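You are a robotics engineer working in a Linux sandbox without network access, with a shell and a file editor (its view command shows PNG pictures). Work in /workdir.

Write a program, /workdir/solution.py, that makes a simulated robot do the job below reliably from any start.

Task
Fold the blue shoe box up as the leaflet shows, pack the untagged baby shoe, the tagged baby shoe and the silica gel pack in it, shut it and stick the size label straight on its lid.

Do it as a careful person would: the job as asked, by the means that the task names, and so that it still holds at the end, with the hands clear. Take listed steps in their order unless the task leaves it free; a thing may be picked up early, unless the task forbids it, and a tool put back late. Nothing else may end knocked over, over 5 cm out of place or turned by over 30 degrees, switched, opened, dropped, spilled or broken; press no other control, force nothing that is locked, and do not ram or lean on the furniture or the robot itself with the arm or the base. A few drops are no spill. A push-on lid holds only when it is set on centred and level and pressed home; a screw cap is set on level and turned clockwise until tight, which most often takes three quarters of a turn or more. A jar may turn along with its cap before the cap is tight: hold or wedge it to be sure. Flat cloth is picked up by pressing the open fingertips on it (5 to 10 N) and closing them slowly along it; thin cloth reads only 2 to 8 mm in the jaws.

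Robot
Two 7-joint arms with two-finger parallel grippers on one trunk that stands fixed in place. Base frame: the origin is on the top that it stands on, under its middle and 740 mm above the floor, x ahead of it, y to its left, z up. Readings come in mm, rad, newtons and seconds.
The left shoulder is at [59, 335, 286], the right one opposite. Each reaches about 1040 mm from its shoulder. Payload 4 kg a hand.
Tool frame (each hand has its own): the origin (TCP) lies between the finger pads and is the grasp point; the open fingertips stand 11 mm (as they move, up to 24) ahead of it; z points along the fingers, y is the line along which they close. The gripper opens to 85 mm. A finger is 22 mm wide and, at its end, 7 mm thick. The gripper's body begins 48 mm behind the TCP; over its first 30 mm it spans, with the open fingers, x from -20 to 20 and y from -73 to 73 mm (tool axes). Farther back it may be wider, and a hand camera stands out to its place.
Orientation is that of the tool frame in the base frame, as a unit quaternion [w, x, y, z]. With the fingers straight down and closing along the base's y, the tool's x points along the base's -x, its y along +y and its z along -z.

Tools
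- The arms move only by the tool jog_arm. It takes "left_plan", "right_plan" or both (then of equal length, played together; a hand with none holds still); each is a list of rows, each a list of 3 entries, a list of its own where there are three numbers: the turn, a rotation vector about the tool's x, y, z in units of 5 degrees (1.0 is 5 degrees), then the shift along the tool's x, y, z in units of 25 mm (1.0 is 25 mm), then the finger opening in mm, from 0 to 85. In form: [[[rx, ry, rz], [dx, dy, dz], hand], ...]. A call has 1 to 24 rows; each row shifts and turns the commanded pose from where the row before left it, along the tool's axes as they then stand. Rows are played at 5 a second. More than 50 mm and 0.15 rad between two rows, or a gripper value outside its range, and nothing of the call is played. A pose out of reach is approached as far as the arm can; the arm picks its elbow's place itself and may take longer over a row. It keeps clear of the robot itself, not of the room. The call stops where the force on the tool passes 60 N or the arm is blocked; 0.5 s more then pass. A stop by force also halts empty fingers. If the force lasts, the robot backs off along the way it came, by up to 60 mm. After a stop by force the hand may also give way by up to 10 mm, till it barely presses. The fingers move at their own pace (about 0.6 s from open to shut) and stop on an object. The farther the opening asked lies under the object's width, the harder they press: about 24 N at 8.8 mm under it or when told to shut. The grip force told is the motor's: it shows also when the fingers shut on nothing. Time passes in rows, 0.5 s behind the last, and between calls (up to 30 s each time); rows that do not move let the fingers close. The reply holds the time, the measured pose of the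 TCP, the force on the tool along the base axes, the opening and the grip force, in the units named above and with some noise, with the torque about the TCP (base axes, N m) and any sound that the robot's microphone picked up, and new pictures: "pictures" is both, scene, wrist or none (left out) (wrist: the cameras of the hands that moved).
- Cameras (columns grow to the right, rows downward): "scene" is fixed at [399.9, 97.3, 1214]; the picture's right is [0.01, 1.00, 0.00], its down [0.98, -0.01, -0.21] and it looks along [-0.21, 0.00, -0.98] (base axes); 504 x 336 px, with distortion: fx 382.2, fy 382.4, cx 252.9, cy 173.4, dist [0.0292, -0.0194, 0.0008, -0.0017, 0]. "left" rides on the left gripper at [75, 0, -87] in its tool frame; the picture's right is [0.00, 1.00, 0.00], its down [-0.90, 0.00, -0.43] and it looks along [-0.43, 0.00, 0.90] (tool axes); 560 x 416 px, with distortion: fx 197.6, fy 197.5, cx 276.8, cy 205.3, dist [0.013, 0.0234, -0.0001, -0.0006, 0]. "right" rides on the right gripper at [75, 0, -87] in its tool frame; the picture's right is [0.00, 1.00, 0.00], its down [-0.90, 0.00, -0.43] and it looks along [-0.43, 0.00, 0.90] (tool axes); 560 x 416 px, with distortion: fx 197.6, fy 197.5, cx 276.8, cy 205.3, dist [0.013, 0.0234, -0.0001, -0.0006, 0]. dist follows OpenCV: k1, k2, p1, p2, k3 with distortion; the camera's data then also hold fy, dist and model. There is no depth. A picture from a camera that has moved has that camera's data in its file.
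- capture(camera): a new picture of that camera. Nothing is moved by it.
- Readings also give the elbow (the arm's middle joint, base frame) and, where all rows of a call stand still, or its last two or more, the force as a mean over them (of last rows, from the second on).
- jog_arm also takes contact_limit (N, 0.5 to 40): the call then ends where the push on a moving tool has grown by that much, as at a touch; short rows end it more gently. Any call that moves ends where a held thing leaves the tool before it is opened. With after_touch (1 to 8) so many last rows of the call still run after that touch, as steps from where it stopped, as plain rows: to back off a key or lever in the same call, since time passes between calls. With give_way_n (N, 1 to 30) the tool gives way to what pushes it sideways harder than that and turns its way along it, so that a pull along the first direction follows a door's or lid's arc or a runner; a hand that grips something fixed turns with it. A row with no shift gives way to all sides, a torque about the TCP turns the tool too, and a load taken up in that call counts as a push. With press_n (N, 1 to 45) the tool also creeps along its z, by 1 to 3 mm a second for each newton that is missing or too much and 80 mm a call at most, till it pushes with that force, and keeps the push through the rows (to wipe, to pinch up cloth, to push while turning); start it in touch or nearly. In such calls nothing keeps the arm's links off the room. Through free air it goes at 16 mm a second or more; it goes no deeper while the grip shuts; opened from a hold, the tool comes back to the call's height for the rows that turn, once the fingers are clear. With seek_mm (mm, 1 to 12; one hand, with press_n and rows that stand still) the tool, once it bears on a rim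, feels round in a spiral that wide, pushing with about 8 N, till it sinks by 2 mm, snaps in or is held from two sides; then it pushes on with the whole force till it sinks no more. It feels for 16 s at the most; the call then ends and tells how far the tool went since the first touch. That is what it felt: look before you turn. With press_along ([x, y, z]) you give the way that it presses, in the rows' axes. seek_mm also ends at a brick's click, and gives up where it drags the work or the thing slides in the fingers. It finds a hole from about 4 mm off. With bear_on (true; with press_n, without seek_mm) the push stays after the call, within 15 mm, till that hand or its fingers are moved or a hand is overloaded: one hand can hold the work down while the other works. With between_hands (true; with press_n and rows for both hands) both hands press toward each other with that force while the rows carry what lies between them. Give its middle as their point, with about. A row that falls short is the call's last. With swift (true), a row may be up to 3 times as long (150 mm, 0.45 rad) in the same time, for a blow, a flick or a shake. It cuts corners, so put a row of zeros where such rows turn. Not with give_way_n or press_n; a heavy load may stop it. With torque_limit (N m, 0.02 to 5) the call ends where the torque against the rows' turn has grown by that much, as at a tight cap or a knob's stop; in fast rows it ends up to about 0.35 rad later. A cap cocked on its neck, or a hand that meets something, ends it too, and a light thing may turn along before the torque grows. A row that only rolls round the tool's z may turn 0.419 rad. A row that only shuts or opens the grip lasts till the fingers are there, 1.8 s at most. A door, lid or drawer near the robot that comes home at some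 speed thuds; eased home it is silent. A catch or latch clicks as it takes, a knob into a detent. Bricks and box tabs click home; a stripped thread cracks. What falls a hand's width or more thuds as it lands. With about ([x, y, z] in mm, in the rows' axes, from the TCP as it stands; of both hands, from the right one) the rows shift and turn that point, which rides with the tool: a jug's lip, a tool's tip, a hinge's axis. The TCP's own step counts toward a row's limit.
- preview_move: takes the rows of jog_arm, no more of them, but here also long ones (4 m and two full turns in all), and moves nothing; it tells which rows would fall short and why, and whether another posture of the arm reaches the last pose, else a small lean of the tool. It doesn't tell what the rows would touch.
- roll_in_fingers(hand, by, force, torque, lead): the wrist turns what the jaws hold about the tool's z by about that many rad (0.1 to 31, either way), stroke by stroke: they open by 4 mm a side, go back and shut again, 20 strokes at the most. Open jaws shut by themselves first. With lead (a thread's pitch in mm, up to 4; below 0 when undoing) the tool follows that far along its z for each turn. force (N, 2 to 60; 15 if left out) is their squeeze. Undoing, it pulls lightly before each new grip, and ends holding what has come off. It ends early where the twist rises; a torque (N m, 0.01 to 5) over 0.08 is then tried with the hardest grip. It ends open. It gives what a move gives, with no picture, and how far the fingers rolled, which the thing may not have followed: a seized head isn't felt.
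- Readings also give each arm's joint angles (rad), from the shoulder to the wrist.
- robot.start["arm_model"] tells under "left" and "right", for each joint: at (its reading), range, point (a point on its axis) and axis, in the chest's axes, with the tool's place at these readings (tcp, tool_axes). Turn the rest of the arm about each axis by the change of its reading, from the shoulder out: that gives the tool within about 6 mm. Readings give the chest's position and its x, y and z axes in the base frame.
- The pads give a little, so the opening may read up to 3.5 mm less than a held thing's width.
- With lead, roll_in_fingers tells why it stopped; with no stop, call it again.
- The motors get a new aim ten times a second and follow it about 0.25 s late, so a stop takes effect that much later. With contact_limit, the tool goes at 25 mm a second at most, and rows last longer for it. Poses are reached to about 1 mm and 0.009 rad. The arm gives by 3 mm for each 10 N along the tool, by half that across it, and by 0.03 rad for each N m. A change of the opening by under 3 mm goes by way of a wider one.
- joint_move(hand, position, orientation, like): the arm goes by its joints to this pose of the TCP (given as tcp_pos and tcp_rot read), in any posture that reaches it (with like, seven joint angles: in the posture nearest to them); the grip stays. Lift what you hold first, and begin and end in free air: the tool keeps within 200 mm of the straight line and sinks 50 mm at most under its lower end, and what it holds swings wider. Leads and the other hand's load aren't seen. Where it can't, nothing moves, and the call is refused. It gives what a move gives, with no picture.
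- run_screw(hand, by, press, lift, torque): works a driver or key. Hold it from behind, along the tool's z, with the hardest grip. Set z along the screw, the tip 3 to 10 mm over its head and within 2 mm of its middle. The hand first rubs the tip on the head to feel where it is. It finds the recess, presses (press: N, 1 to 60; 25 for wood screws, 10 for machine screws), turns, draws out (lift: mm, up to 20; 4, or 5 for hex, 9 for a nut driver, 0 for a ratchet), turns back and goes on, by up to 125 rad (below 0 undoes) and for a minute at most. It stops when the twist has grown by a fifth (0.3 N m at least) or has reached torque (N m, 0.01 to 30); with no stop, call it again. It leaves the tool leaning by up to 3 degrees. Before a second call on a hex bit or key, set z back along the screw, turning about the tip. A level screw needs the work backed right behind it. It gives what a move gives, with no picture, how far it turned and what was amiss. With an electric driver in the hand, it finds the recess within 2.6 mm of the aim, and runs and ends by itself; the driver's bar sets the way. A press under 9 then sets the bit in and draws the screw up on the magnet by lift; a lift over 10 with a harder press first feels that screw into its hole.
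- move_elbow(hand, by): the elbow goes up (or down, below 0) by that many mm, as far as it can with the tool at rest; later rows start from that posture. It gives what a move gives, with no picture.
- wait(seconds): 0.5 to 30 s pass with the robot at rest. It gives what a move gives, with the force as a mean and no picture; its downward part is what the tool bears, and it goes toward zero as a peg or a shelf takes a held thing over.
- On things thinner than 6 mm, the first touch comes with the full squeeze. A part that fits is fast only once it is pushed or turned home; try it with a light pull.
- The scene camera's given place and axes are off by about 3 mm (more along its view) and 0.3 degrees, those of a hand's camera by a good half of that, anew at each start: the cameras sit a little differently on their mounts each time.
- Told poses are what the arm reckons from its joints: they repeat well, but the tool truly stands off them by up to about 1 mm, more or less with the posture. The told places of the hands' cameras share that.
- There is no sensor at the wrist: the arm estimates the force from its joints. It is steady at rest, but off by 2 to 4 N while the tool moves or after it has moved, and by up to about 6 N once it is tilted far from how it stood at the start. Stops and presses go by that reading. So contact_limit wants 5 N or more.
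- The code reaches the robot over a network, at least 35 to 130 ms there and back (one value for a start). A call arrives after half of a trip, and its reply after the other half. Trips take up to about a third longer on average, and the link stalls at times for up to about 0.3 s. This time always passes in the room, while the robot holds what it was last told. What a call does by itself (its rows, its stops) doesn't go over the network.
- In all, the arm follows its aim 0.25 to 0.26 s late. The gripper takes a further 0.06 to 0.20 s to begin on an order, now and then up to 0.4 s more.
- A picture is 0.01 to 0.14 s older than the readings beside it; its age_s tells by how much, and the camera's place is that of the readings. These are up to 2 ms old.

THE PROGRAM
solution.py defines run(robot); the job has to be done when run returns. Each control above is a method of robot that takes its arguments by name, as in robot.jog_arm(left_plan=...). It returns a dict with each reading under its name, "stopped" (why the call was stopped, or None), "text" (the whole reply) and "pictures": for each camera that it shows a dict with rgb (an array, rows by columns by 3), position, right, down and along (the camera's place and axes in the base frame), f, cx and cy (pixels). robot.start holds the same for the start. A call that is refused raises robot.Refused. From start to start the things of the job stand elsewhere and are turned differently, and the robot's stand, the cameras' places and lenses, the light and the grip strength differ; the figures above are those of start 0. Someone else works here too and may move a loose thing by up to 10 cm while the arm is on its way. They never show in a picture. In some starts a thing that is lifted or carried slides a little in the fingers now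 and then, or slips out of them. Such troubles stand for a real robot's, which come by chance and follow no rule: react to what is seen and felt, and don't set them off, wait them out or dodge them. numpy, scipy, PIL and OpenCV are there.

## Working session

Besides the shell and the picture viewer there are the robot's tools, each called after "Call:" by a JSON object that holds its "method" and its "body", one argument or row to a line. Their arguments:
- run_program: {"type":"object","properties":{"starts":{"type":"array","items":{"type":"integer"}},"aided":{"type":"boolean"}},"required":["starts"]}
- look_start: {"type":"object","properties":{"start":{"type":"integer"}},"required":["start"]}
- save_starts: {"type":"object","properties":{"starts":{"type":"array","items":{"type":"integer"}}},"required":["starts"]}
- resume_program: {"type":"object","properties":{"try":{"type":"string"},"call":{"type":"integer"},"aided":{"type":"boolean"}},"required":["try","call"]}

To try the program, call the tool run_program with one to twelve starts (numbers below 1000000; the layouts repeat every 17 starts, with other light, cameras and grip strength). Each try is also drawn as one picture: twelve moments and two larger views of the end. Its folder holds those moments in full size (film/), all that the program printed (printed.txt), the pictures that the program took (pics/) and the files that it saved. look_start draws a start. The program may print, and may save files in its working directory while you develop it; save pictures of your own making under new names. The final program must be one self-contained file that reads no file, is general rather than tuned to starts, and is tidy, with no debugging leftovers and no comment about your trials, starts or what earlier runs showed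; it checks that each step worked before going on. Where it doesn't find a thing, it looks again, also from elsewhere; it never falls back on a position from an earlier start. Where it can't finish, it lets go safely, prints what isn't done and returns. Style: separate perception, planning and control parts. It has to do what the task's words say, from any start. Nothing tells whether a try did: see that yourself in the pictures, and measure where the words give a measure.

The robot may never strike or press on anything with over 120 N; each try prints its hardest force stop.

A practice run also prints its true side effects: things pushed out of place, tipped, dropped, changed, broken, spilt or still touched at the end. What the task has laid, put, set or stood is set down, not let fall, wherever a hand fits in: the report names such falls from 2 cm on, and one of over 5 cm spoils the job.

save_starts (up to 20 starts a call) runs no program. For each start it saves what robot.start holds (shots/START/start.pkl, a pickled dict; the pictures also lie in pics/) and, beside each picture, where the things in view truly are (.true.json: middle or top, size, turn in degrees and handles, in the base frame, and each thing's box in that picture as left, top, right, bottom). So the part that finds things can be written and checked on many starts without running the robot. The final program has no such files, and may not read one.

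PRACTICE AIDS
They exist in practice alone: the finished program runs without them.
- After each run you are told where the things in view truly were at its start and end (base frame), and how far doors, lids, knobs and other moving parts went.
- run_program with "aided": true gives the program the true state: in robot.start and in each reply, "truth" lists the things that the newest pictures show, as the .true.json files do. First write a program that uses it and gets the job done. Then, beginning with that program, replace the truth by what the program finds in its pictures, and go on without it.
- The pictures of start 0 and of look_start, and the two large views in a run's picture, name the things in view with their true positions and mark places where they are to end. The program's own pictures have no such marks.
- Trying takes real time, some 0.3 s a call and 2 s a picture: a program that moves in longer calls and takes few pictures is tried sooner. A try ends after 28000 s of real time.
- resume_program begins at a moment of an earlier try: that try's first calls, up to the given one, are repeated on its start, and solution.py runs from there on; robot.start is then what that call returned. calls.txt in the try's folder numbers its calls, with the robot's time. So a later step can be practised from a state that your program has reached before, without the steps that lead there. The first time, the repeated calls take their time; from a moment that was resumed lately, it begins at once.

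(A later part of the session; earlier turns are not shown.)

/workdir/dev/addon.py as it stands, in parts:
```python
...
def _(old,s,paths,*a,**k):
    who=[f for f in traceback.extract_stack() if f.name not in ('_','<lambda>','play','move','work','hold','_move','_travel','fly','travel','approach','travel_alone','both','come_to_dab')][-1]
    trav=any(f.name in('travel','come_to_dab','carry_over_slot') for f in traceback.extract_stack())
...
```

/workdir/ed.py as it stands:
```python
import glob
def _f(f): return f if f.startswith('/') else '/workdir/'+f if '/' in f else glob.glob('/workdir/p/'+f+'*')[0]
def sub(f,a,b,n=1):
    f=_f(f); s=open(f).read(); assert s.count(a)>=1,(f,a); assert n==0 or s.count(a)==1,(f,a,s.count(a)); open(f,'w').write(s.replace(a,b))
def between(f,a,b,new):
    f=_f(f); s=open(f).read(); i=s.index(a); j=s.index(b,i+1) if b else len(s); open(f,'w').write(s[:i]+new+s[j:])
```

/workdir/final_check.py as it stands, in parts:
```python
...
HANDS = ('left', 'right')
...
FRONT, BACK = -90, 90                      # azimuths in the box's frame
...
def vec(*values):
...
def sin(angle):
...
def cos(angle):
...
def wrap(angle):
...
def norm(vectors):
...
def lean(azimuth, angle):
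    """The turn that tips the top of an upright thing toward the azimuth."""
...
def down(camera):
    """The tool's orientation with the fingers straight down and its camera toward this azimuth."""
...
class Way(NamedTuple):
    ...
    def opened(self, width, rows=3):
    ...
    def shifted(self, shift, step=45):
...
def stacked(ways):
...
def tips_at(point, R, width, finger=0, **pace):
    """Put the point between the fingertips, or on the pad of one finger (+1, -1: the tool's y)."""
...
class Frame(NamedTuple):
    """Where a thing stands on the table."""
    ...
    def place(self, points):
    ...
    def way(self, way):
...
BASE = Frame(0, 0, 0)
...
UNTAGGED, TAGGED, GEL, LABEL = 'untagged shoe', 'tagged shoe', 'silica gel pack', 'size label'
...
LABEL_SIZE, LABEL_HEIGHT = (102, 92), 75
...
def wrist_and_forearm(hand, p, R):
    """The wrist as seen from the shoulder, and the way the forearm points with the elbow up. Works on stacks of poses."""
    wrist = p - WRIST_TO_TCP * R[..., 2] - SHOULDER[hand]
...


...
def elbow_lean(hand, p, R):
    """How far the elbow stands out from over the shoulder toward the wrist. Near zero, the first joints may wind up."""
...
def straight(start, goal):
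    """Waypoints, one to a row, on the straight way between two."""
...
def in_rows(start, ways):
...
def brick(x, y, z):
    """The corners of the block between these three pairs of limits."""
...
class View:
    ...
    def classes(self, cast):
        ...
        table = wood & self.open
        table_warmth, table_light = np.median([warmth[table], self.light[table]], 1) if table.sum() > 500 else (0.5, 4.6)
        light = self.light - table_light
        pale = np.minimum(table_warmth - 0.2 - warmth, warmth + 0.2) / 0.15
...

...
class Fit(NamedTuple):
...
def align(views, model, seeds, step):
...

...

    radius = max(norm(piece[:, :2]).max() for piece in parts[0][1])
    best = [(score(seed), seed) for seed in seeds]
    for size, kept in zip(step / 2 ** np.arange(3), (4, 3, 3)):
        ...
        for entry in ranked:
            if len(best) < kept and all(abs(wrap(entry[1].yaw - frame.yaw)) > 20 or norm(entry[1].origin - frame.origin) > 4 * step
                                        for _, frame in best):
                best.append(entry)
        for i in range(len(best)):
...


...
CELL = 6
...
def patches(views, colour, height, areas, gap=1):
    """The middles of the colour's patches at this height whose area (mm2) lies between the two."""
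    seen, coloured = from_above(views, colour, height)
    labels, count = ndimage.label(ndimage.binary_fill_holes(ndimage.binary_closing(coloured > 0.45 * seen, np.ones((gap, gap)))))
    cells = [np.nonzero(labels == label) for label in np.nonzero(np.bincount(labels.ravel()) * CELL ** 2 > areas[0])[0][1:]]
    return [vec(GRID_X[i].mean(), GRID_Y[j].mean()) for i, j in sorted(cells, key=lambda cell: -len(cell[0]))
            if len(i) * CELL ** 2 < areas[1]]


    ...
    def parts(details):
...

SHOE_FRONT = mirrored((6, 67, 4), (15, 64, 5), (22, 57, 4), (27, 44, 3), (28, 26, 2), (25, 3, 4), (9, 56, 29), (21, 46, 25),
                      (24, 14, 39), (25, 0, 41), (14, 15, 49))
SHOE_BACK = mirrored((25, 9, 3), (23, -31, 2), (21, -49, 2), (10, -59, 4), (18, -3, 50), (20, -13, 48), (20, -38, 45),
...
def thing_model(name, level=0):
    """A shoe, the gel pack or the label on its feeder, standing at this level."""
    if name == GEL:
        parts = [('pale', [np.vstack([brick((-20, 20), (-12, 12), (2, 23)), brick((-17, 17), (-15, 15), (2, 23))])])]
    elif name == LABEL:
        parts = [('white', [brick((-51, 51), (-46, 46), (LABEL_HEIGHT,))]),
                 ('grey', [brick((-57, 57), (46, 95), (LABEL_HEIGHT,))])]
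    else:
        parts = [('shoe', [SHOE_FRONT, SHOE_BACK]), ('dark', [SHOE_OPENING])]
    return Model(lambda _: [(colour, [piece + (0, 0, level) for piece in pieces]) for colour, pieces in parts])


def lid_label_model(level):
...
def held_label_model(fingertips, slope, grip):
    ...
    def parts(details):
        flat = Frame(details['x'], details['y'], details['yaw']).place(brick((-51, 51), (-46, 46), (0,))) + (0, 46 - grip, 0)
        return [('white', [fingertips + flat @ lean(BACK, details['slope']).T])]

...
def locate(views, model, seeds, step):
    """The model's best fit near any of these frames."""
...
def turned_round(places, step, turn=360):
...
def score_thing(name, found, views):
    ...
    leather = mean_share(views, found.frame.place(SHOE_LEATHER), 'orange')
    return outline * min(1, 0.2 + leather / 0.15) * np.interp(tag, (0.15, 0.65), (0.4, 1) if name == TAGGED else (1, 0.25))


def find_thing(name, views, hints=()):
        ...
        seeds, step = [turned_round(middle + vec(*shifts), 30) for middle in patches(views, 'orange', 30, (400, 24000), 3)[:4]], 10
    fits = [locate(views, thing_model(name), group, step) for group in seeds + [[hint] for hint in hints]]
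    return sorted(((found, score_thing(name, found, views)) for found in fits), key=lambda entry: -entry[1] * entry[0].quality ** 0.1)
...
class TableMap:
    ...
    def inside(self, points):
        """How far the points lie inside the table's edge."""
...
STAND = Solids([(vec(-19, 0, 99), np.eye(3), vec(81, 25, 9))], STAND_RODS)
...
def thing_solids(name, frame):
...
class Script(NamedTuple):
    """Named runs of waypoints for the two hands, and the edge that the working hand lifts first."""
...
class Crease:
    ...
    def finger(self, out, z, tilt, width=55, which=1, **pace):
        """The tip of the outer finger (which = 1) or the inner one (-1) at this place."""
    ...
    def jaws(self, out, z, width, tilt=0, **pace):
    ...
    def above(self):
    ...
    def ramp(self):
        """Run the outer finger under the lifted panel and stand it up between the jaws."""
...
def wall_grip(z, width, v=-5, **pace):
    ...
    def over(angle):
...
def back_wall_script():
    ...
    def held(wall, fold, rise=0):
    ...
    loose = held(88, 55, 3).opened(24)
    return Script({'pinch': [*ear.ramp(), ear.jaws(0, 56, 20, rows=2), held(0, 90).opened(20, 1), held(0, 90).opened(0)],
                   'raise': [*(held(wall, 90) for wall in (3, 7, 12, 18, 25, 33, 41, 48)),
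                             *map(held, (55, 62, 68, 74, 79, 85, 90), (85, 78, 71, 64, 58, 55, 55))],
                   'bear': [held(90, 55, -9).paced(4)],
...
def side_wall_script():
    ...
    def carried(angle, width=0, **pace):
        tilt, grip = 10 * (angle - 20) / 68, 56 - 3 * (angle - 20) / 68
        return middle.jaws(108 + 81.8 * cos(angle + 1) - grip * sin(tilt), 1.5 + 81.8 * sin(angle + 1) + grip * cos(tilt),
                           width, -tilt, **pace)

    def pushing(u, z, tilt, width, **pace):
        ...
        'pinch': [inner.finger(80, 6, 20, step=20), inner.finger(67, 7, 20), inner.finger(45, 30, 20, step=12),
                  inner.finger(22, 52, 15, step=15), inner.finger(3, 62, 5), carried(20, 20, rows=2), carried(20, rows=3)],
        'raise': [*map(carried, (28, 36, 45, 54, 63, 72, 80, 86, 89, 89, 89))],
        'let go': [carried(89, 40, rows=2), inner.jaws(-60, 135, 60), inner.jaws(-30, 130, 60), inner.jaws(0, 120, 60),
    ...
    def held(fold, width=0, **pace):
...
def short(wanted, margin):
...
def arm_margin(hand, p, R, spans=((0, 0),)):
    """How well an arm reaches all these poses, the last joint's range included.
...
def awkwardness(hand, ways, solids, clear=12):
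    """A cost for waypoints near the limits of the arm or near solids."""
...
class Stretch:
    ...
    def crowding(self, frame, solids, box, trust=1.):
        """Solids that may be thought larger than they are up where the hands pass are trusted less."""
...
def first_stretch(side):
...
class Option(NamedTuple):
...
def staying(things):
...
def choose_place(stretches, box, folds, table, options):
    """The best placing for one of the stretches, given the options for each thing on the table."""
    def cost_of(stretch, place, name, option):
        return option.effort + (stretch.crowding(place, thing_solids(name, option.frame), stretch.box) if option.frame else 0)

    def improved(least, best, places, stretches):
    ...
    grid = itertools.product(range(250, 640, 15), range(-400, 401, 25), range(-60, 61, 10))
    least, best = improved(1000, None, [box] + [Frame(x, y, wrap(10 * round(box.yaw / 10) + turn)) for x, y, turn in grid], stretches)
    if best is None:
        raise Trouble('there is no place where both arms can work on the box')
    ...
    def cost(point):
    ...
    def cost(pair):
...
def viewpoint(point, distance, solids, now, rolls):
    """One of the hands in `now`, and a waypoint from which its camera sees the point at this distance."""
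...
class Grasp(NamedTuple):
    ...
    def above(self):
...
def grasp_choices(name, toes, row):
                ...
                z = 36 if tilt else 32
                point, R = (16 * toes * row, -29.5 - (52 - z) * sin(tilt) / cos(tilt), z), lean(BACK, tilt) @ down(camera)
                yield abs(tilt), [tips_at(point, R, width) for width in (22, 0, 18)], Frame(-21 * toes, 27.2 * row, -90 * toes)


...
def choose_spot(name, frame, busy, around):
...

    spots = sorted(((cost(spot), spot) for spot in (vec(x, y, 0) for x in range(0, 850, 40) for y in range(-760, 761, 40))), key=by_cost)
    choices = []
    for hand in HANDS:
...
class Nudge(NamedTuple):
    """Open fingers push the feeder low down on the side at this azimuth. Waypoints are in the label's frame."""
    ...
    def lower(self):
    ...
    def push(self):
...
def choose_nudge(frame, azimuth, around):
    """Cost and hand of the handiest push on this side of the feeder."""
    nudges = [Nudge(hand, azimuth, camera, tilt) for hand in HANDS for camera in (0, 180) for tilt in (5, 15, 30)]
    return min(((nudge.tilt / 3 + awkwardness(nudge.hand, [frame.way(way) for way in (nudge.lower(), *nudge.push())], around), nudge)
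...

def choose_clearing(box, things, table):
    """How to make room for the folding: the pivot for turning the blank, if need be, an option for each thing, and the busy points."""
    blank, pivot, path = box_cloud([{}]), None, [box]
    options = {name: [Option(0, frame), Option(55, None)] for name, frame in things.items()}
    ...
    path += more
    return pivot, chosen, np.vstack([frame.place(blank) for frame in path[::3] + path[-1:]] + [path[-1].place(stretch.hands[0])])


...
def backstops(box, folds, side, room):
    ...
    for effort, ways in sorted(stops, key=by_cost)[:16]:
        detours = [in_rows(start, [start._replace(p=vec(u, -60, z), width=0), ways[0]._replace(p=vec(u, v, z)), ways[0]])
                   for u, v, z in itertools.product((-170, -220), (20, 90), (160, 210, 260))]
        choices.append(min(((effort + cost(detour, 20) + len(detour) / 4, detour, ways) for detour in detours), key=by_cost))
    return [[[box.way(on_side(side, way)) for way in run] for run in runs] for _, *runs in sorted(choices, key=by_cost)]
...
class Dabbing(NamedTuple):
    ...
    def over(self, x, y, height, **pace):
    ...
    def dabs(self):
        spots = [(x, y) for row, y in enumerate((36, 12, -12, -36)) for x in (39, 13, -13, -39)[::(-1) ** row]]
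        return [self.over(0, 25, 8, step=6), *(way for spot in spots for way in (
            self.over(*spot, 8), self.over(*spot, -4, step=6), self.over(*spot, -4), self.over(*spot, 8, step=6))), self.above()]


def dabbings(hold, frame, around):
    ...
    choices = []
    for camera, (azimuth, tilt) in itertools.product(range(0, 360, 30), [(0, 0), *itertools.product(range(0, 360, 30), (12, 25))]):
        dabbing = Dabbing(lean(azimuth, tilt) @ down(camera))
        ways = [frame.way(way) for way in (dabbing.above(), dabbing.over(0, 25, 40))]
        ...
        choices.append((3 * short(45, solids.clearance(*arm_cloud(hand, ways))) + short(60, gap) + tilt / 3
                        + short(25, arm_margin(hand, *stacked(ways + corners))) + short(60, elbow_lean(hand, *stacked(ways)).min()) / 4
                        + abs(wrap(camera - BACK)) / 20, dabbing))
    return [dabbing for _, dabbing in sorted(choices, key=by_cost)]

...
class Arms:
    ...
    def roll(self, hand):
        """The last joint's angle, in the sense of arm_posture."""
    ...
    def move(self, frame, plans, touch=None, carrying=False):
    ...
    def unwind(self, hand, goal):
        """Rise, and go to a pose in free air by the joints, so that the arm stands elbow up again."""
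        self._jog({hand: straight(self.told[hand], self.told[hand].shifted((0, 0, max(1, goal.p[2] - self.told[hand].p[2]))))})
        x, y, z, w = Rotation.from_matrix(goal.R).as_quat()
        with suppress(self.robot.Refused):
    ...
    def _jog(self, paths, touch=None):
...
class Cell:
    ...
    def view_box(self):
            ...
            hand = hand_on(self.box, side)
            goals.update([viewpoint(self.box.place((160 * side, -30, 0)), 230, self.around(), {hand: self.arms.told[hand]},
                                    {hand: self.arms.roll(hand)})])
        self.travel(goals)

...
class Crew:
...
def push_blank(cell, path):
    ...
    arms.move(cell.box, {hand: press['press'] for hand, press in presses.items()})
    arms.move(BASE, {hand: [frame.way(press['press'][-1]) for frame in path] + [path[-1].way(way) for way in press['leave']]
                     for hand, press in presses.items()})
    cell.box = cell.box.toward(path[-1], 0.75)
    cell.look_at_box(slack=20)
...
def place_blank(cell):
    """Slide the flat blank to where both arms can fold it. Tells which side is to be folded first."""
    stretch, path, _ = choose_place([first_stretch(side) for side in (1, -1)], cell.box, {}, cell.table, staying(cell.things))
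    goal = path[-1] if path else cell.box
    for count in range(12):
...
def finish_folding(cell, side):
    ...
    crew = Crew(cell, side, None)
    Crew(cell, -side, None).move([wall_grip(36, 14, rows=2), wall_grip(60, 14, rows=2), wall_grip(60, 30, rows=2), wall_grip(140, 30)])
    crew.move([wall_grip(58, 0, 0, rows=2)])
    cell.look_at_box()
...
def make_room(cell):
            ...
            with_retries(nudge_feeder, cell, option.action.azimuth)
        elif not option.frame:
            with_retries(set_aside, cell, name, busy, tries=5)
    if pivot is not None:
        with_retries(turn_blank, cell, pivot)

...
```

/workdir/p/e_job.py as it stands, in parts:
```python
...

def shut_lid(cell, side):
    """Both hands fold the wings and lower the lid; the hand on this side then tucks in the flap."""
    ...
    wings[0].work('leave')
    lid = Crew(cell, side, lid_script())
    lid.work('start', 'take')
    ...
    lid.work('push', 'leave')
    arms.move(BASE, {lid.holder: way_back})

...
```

```bash
cd /workdir; cp p_070pre/*.py p/; python - <<'E'
from ed import *
sub('a_',"The wrist as seen from the shoulder, and the way the forearm points with the elbow up. Works on stacks of poses.","The wrist as seen from the shoulder, and the way the forearm points with the elbow up. Takes stacks of poses.")
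sub('b1',"""        table_warmth, table_light = np.median([warmth[table], self.light[table]], 1) if table.sum() > 500 else (0.5, 4.6)
""","""        table_warmth, table_light = 0.5, 4.6
        if table.sum() > 500:
            table_warmth, table_light = np.median([warmth[table], self.light[table]], 1)
""")
sub('b1',"""            if len(best) < kept and all(abs(wrap(entry[1].yaw - frame.yaw)) > 20 or norm(entry[1].origin - frame.origin) > 4 * step
                                        for _, frame in best):
""","""            if len(best) < kept and all(distinct(entry[1], frame) for _, frame in best):
""")
sub('b1',"""    radius = max(norm(piece[:, :2]).max() for piece in parts[0][1])
""","""    def distinct(one, two):
        return abs(wrap(one.yaw - two.yaw)) > 20 or norm(one.origin - two.origin) > 4 * step

    radius = max(norm(piece[:, :2]).max() for piece in parts[0][1])
""")
sub('b1',"""    labels, count = ndimage.label(ndimage.binary_fill_holes(ndimage.binary_closing(coloured > 0.45 * seen, np.ones((gap, gap)))))
    cells = [np.nonzero(labels == label) for label in np.nonzero(np.bincount(labels.ravel()) * CELL ** 2 > areas[0])[0][1:]]
""","""    closed = ndimage.binary_closing(coloured > 0.45 * seen, np.ones((gap, gap)))
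    labels, _ = ndimage.label(ndimage.binary_fill_holes(closed))
    large = np.nonzero(np.bincount(labels.ravel()) * CELL ** 2 > areas[0])[0][1:]
    cells = [np.nonzero(labels == label) for label in large]
""")
sub('b2',"""(25, 3, 4), (9, 56, 29), (21, 46, 25),
                      (24, 14, 39)""","""(25, 3, 4), (9, 56, 29),
                      (21, 46, 25), (24, 14, 39)""")
sub('b2',"""        flat = Frame(details['x'], details['y'], details['yaw']).place(brick((-51, 51), (-46, 46), (0,))) + (0, 46 - grip, 0)
""","""        slip = Frame(details['x'], details['y'], details['yaw'])
        flat = slip.place(brick((-51, 51), (-46, 46), (0,))) + (0, 46 - grip, 0)
""")
sub('b2',"""    return outline * min(1, 0.2 + leather / 0.15) * np.interp(tag, (0.15, 0.65), (0.4, 1) if name == TAGGED else (1, 0.25))
""","""    right_shoe = np.interp(tag, (0.15, 0.65), (0.4, 1) if name == TAGGED else (1, 0.25))
    return outline * min(1, 0.2 + leather / 0.15) * right_shoe
""")
between('b2',"    if name == GEL:\n        seeds, step =","    fits = [locate(views, thing_model(name), group","""    if name == GEL:
        middles, step = patches(views, 'white', 20, (300, 4000), 2)[:8], 6
        seeds = [turned_round([middle], 30, 180) for middle in middles]
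    elif name == LABEL:
        middles, step = patches(views, 'white', LABEL_HEIGHT, (2500, 16000))[:5], 12
        seeds = [turned_round([middle], 15) for middle in middles]
    else:
        middles, step = patches(views, 'orange', 30, (400, 24000), 3)[:4], 10
        seeds = [turned_round(middle + vec(*itertools.product((-30, 0, 30), repeat=2)), 30) for middle in middles]
""")
sub('c2',"""    return Script({'pinch': [*ear.ramp(), ear.jaws(0, 56, 20, rows=2), held(0, 90).opened(20, 1), held(0, 90).opened(0)],
""","""    return Script({'pinch': [*ear.ramp(), ear.jaws(0, 56, 20, rows=2),
                             held(0, 90).opened(20, 1), held(0, 90).opened(0)],
""")
sub('c2',"""        return middle.jaws(108 + 81.8 * cos(angle + 1) - grip * sin(tilt), 1.5 + 81.8 * sin(angle + 1) + grip * cos(tilt),
                           width, -tilt, **pace)
""","""        return middle.jaws(108 + 81.8 * cos(angle + 1) - grip * sin(tilt),
                           1.5 + 81.8 * sin(angle + 1) + grip * cos(tilt), width, -tilt, **pace)
""")
sub('c2',"""inner.finger(3, 62, 5), carried(20, 20, rows=2), carried(20, rows=3)],""","""inner.finger(3, 62, 5),
                  carried(20, 20, rows=2), carried(20, rows=3)],""")
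sub('c3',"""        return option.effort + (stretch.crowding(place, thing_solids(name, option.frame), stretch.box) if option.frame else 0)
""","""        if not option.frame:
            return option.effort
        return option.effort + stretch.crowding(place, thing_solids(name, option.frame), stretch.box)
""")
sub('c3',"""    least, best = improved(1000, None, [box] + [Frame(x, y, wrap(10 * round(box.yaw / 10) + turn)) for x, y, turn in grid], stretches)
""","""    others = [Frame(x, y, wrap(10 * round(box.yaw / 10) + turn)) for x, y, turn in grid]
    least, best = improved(1000, None, [box] + others, stretches)
""")
sub('c3',"""            cost = (140 - u) / 20 + abs(tilt) / 3 + abs(camera - FRONT) / 60 + awkwardness(hand, ways, room + STAND, 15) \\
                + short(25, room.clutter.inside(stacked(low)[0]).min())
""","""            cost = ((140 - u) / 20 + abs(tilt) / 3 + abs(camera - FRONT) / 60
                    + awkwardness(hand, ways, room + STAND, 15) + short(25, room.clutter.inside(stacked(low)[0]).min()))
""")
sub('c4',"""                point, R = (16 * toes * row, -29.5 - (52 - z) * sin(tilt) / cos(tilt), z), lean(BACK, tilt) @ down(camera)
                yield abs(tilt), [tips_at(point, R, width) for width in (22, 0, 18)], Frame(-21 * toes, 27.2 * row, -90 * toes)
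""","""                point = (16 * toes * row, -29.5 - (52 - z) * sin(tilt) / cos(tilt), z)
                ways = [tips_at(point, lean(BACK, tilt) @ down(camera), width) for width in (22, 0, 18)]
                yield abs(tilt), ways, Frame(-21 * toes, 27.2 * row, -90 * toes)
""")
sub('c4',"""    spots = sorted(((cost(spot), spot) for spot in (vec(x, y, 0) for x in range(0, 850, 40) for y in range(-760, 761, 40))), key=by_cost)
""","""    grid = (vec(x, y, 0) for x in range(0, 850, 40) for y in range(-760, 761, 40))
    spots = sorted(((cost(spot), spot) for spot in grid), key=by_cost)
""")
between('c4',"    nudges = [Nudge(hand, azimuth","\n\ndef choose_clearing","""    def cost(nudge):
        ways = [frame.way(way) for way in (nudge.lower(), *nudge.push())]
        return nudge.tilt / 3 + awkwardness(nudge.hand, ways, around)

    nudges = [Nudge(hand, azimuth, camera, tilt) for hand in HANDS for camera in (0, 180) for tilt in (5, 15, 30)]
    return min(((cost(nudge), nudge) for nudge in nudges), key=by_cost)
""")
sub('c4','''"""How to make room for the folding: the pivot for turning the blank, if need be, an option for each thing, and the busy points."""''','''"""How to make room for the folding.

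    Returns the pivot for turning the blank (None if it need not be), an option for each thing, and the busy points.
    """''')
sub('c4',"""    return pivot, chosen, np.vstack([frame.place(blank) for frame in path[::3] + path[-1:]] + [path[-1].place(stretch.hands[0])])
""","""    swept = [frame.place(blank) for frame in path[::3] + path[-1:]]
    return pivot, chosen, np.vstack(swept + [path[-1].place(stretch.hands[0])])
""")
sub('c4',"""        detours = [in_rows(start, [start._replace(p=vec(u, -60, z), width=0), ways[0]._replace(p=vec(u, v, z)), ways[0]])
""","""        detours = [in_rows(start, [start._replace(p=vec(u, -60, z), width=0), ways[0]._replace(p=vec(u, v, z)),
                                   ways[0]])
""")
sub('c4',"""        return [self.over(0, 25, 8, step=6), *(way for spot in spots for way in (
            self.over(*spot, 8), self.over(*spot, -4, step=6), self.over(*spot, -4), self.over(*spot, 8, step=6))), self.above()]
""","""        dabs = [self.over(*spot, height, step=step) for spot in spots
                for height, step in ((8, 45), (-4, 6), (-4, 45), (8, 6))]
        return [self.over(0, 25, 8, step=6), *dabs, self.above()]
""")
sub('c4',"""    for camera, (azimuth, tilt) in itertools.product(range(0, 360, 30), [(0, 0), *itertools.product(range(0, 360, 30), (12, 25))]):
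""","""    leans = [(0, 0), *itertools.product(range(0, 360, 30), (12, 25))]
    for camera, (azimuth, tilt) in itertools.product(range(0, 360, 30), leans):
""")
sub('c4',"""                        + short(25, arm_margin(hand, *stacked(ways + corners))) + short(60, elbow_lean(hand, *stacked(ways)).min()) / 4
                        + abs(wrap""","""                        + short(25, arm_margin(hand, *stacked(ways + corners)))
                        + short(60, elbow_lean(hand, *stacked(ways)).min()) / 4
                        + abs(wrap""")
sub('d1',"""        self._jog({hand: straight(self.told[hand], self.told[hand].shifted((0, 0, max(1, goal.p[2] - self.told[hand].p[2]))))})
""","""        now = self.told[hand]
        self._jog({hand: straight(now, now.shifted((0, 0, max(1, goal.p[2] - now.p[2]))))})
""")
sub('d2',"""            goals.update([viewpoint(self.box.place((160 * side, -30, 0)), 230, self.around(), {hand: self.arms.told[hand]},
                                    {hand: self.arms.roll(hand)})])
""","""            goals.update([viewpoint(self.box.place((160 * side, -30, 0)), 230, self.around(),
                                    {hand: self.arms.told[hand]}, {hand: self.arms.roll(hand)})])
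""")
sub('e_',"""    arms.move(BASE, {hand: [frame.way(press['press'][-1]) for frame in path] + [path[-1].way(way) for way in press['leave']]
                     for hand, press in presses.items()})
""","""    arms.move(BASE, {hand: [*(frame.way(press['press'][-1]) for frame in path), *map(path[-1].way, press['leave'])]
                     for hand, press in presses.items()})
""")
sub('e_',"""    stretch, path, _ = choose_place([first_stretch(side) for side in (1, -1)], cell.box, {}, cell.table, staying(cell.things))
""","""    stretches = [first_stretch(side) for side in (1, -1)]
    stretch, path, _ = choose_place(stretches, cell.box, {}, cell.table, staying(cell.things))
""")
sub('e_',"""wall_grip(60, 14, rows=2), wall_grip(60, 30, rows=2), wall_grip(140, 30)])""","""wall_grip(60, 14, rows=2),
                                  wall_grip(60, 30, rows=2), wall_grip(140, 30)])""")
E
python wrap.py | grep -A1 LEFT;  python build.py --final --out final_check.py; python unused.py; awk 'length($0)>120' final_check.py; git diff --no-index --stat p_070pre p | tail -1; cat mtest.py | head -60
```

```text
2807 lines
unused __add__
# offline crash test of the whole job with a kinematic mock and stubbed perception
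import sys,os,time,pickle,numpy as np; sys.path.insert(0,'/workdir'); os.chdir('/tmp')
import solution as S, ptest, mock
for n in map(int,sys.argv[1:]):
    r=mock.Mock(n); B,th,TM=ptest.layout(n); real=S.Cell.__dict__['survey']
    def survey(c,p):
        c.view_from(S.LOOKOUTS[0]); c.view_from(S.LOOKOUTS[1]); c.box=S.Frame(*B); c.table=TM; c.view_box()
        for k,f in th.items(): c.close_view(f.origin+(0,0,25)); c.things[k]=S.Frame(*f)
    S.Cell.survey=survey
    def look(c,doubts={},cameras=0,**k):
        c.folds.setdefault('lid',0); return {k:(0 if S.who() in('look',) and 0 else 90) if k in doubts and max(doubts[k])>92 or k in doubts and k[0] in('outer',) else 0 for k in S.CREASE_PLAY}
    S.Cell.look_at_box=look; S.Cell.recognise=lambda *a:True; S.Cell.look_at_front_ear=lambda *a:60; S.Cell.expect_unmoved=S.Cell.expect_packed=lambda *a:0; S.expect_fold=S.expect_held=lambda *a:0; S.Crew.expect_card=lambda *a,**k:0
    S.Arms.lag=lambda s,h:-3*S.vec(1,1,1); S.Eyes.view=lambda *a:None; S.Cell.look_at_label=lambda *a:S.BASE; S.fit=lambda v,m,f,**k:S.Fit(f,{},1,100); S.Arms.force=lambda s,h:S.vec(0,0,-4.*(S.who()=='force' or 1)*(s.told[h].width==0))
    oj=r.jog_arm
    def jog(**k): x=oj(**k); x['text']='click'; return x
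    r.jog_arm=jog; t=time.time(); S.D.n=0
    S.run(r); print(n,'robot %.0fs calls %d cpu %.0fs'%(r.r['time_s'],r.calls,time.time()-t))
    sys.stdout.flush()
    for h in ():
        p=np.array([a for a,b,c in r.trace[h]]); R=np.array([b for a,b,c in r.trace[h]]); print('  ',h,'reach %.0f roll %.0f'%(S.reach_margin(h,p,R).min(),abs(S.arm_posture(h,p,R)[2]).max()))
    os.system('grep -E "PLAN|TROUBLE|Error|==" /tmp/log.txt' if len(sys.argv)==2 else 'grep -E "TIGHT|TROUBLE|Error" /tmp/log.txt')bash: git: command not found
```

```bash
cd /workdir; sed -n '/^def shut_lid/,/lid = Crew/p' p/e_job.py; python - <<'E'
from ed import *
between('e_',"def shut_lid(cell, side):","    lid = Crew(cell, side, lid_script())",'''def work_together(crews, *names):
    cell = crews[0].cell
    cell.arms.move(cell.box, {crew.worker: [on_side(crew.side, way) for name in names for way in crew.script.work[name]]
                              for crew in crews})


def take_wings(cell, side):
    """Each hand pinches a wing of the lid. Returns their crews, that of this side first."""
    script = wing_script(lid_slant(cell))
    wings = [Crew(cell, each, script) for each in (side, -side)]
    cell.travel({crew.worker: cell.box.way(on_side(crew.side, script.work['start'][0])) for crew in wings})
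    cell.look_at_box({'flap': range(0, 91, 10)})
    work_together(wings, 'pinch')
    for crew in wings:
        crew.expect_card('a wing of the lid')
    return wings


def shut_lid(cell, side):
    """Both hands fold the wings and lower the lid; the hand on this side then tucks in the flap."""
    wings = with_retries(take_wings, cell, side)
    work_together(wings, 'fold', 'lower')
    wings[0].work('leave')
''')
sub('e_',"    arms.move(BASE, {lid.holder: way_back})","    cell.arms.move(BASE, {lid.holder: way_back})")
E
sed -n '/^def shut_lid/,/^def peel/p' p/e_job.py; sed -i "s/'both','come_to_dab'/'work_together','come_to_dab'/" dev/addon.py; python build.py; (python mtest.py 0 5 | grep -v click &  python mtest.py 14 1 | grep -v click; wait)
```

```text
def shut_lid(cell, side):
    """Both hands fold the wings and lower the lid; the hand on this side then tucks in the flap."""
    arms, script = cell.arms, wing_script(lid_slant(cell))
    wings = [Crew(cell, each, script) for each in (side, -side)]

    def both(*names):
        arms.move(cell.box, {crew.worker: [on_side(crew.side, way) for name in names for way in script.work[name]]
                             for crew in wings})

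    cell.travel({crew.worker: cell.box.way(on_side(crew.side, script.work['start'][0])) for crew in wings})
    cell.look_at_box({'flap': range(0, 91, 10)})
    both('pinch')
    for crew in wings:
        crew.expect_card('a wing of the lid')
    both('fold', 'lower')
    wings[0].work('leave')
    lid = Crew(cell, side, lid_script())
def shut_lid(cell, side):
    """Both hands fold the wings and lower the lid; the hand on this side then tucks in the flap."""
    wings = with_retries(take_wings, cell, side)
    work_together(wings, 'fold', 'lower')
    wings[0].work('leave')
    lid = Crew(cell, side, lid_script())
    lid.work('start', 'take')
    wings[1].work('leave')
    cell.packed.clear()
    cell.folds.update({'lid': 46, 'flap': 57, ('wing', 1): 89, ('wing', -1): 89})
    way_back = set_backstop(cell, lid.holder, side)
    for _ in range(3):
        lid.work('fold', 'lower', 'tuck')
        cell.folds.update({**SHUT_BOX, 'lid': 70, 'flap': 78})
        if cell.look_at_box({'flap': (35, 45, 55, 65, 100), 'lid': range(62, 83, 4)})['flap'] > 82:
            break
        lid.work('again')
    else:
        raise Trouble("the lid's flap did not go in behind the front wall")
    lid.work('push', 'leave')
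    cell.arms.move(BASE, {lid.holder: way_back})


def press_lid(cell, side):
    crew = Crew(cell, side, lid_script())
    cell.view_box()
    cell.folds.update(SHUT_BOX)
    cell.look_at_box()
    crew.approach(crew.script.work['press'][-1])
    crew.work('press')
    cell.view_box()
    expect_fold(cell.look_at_box({'lid': range(40, 96, 5)}), 'lid', 87, 'the lid')


def peel_label(cell):
2962 lines
end
0 robot 523s calls 210 cpu 18s
  TIGHT shut_lid  left reach -10 at 4/8 [386. 205. 130.] [622. 113.   4.] roll 4 at 4
end
5 robot 520s calls 215 cpu 22s
  TIGHT lift_edge  right reach 101 at 6/7 [300.  15.  73.] [ 356.   12. -172.] roll 172 at 6
  TIGHT s  PLAN choose_place (1, array([ 280.,  100., -280.])) 5s
end
14 robot 591s calls 240 cpu 44s
  TIGHT lift_edge  right reach 101 at 6/7 [300.  15.  73.] [ 356.   12. -172.] roll 172 at 6
  TIGHT s  PLAN choose_place (1, array([ 280.,  100., -280.])) 5s
  TIGHT take_wings  left reach -12 at 3/8 [228. 272. 171.] [243.  39.  38.] roll 41 at 0
  TIGHT shut_lid  left reach -3 at 4/8 [371. 180. 130.] [616. 111.   6.] roll 6 at 4
end
1 robot 536s calls 218 cpu 27s
  TIGHT take_wings  left reach -9 at 3/8 [219. 312. 171.] [246.  44.  31.] roll 33 at 0
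```

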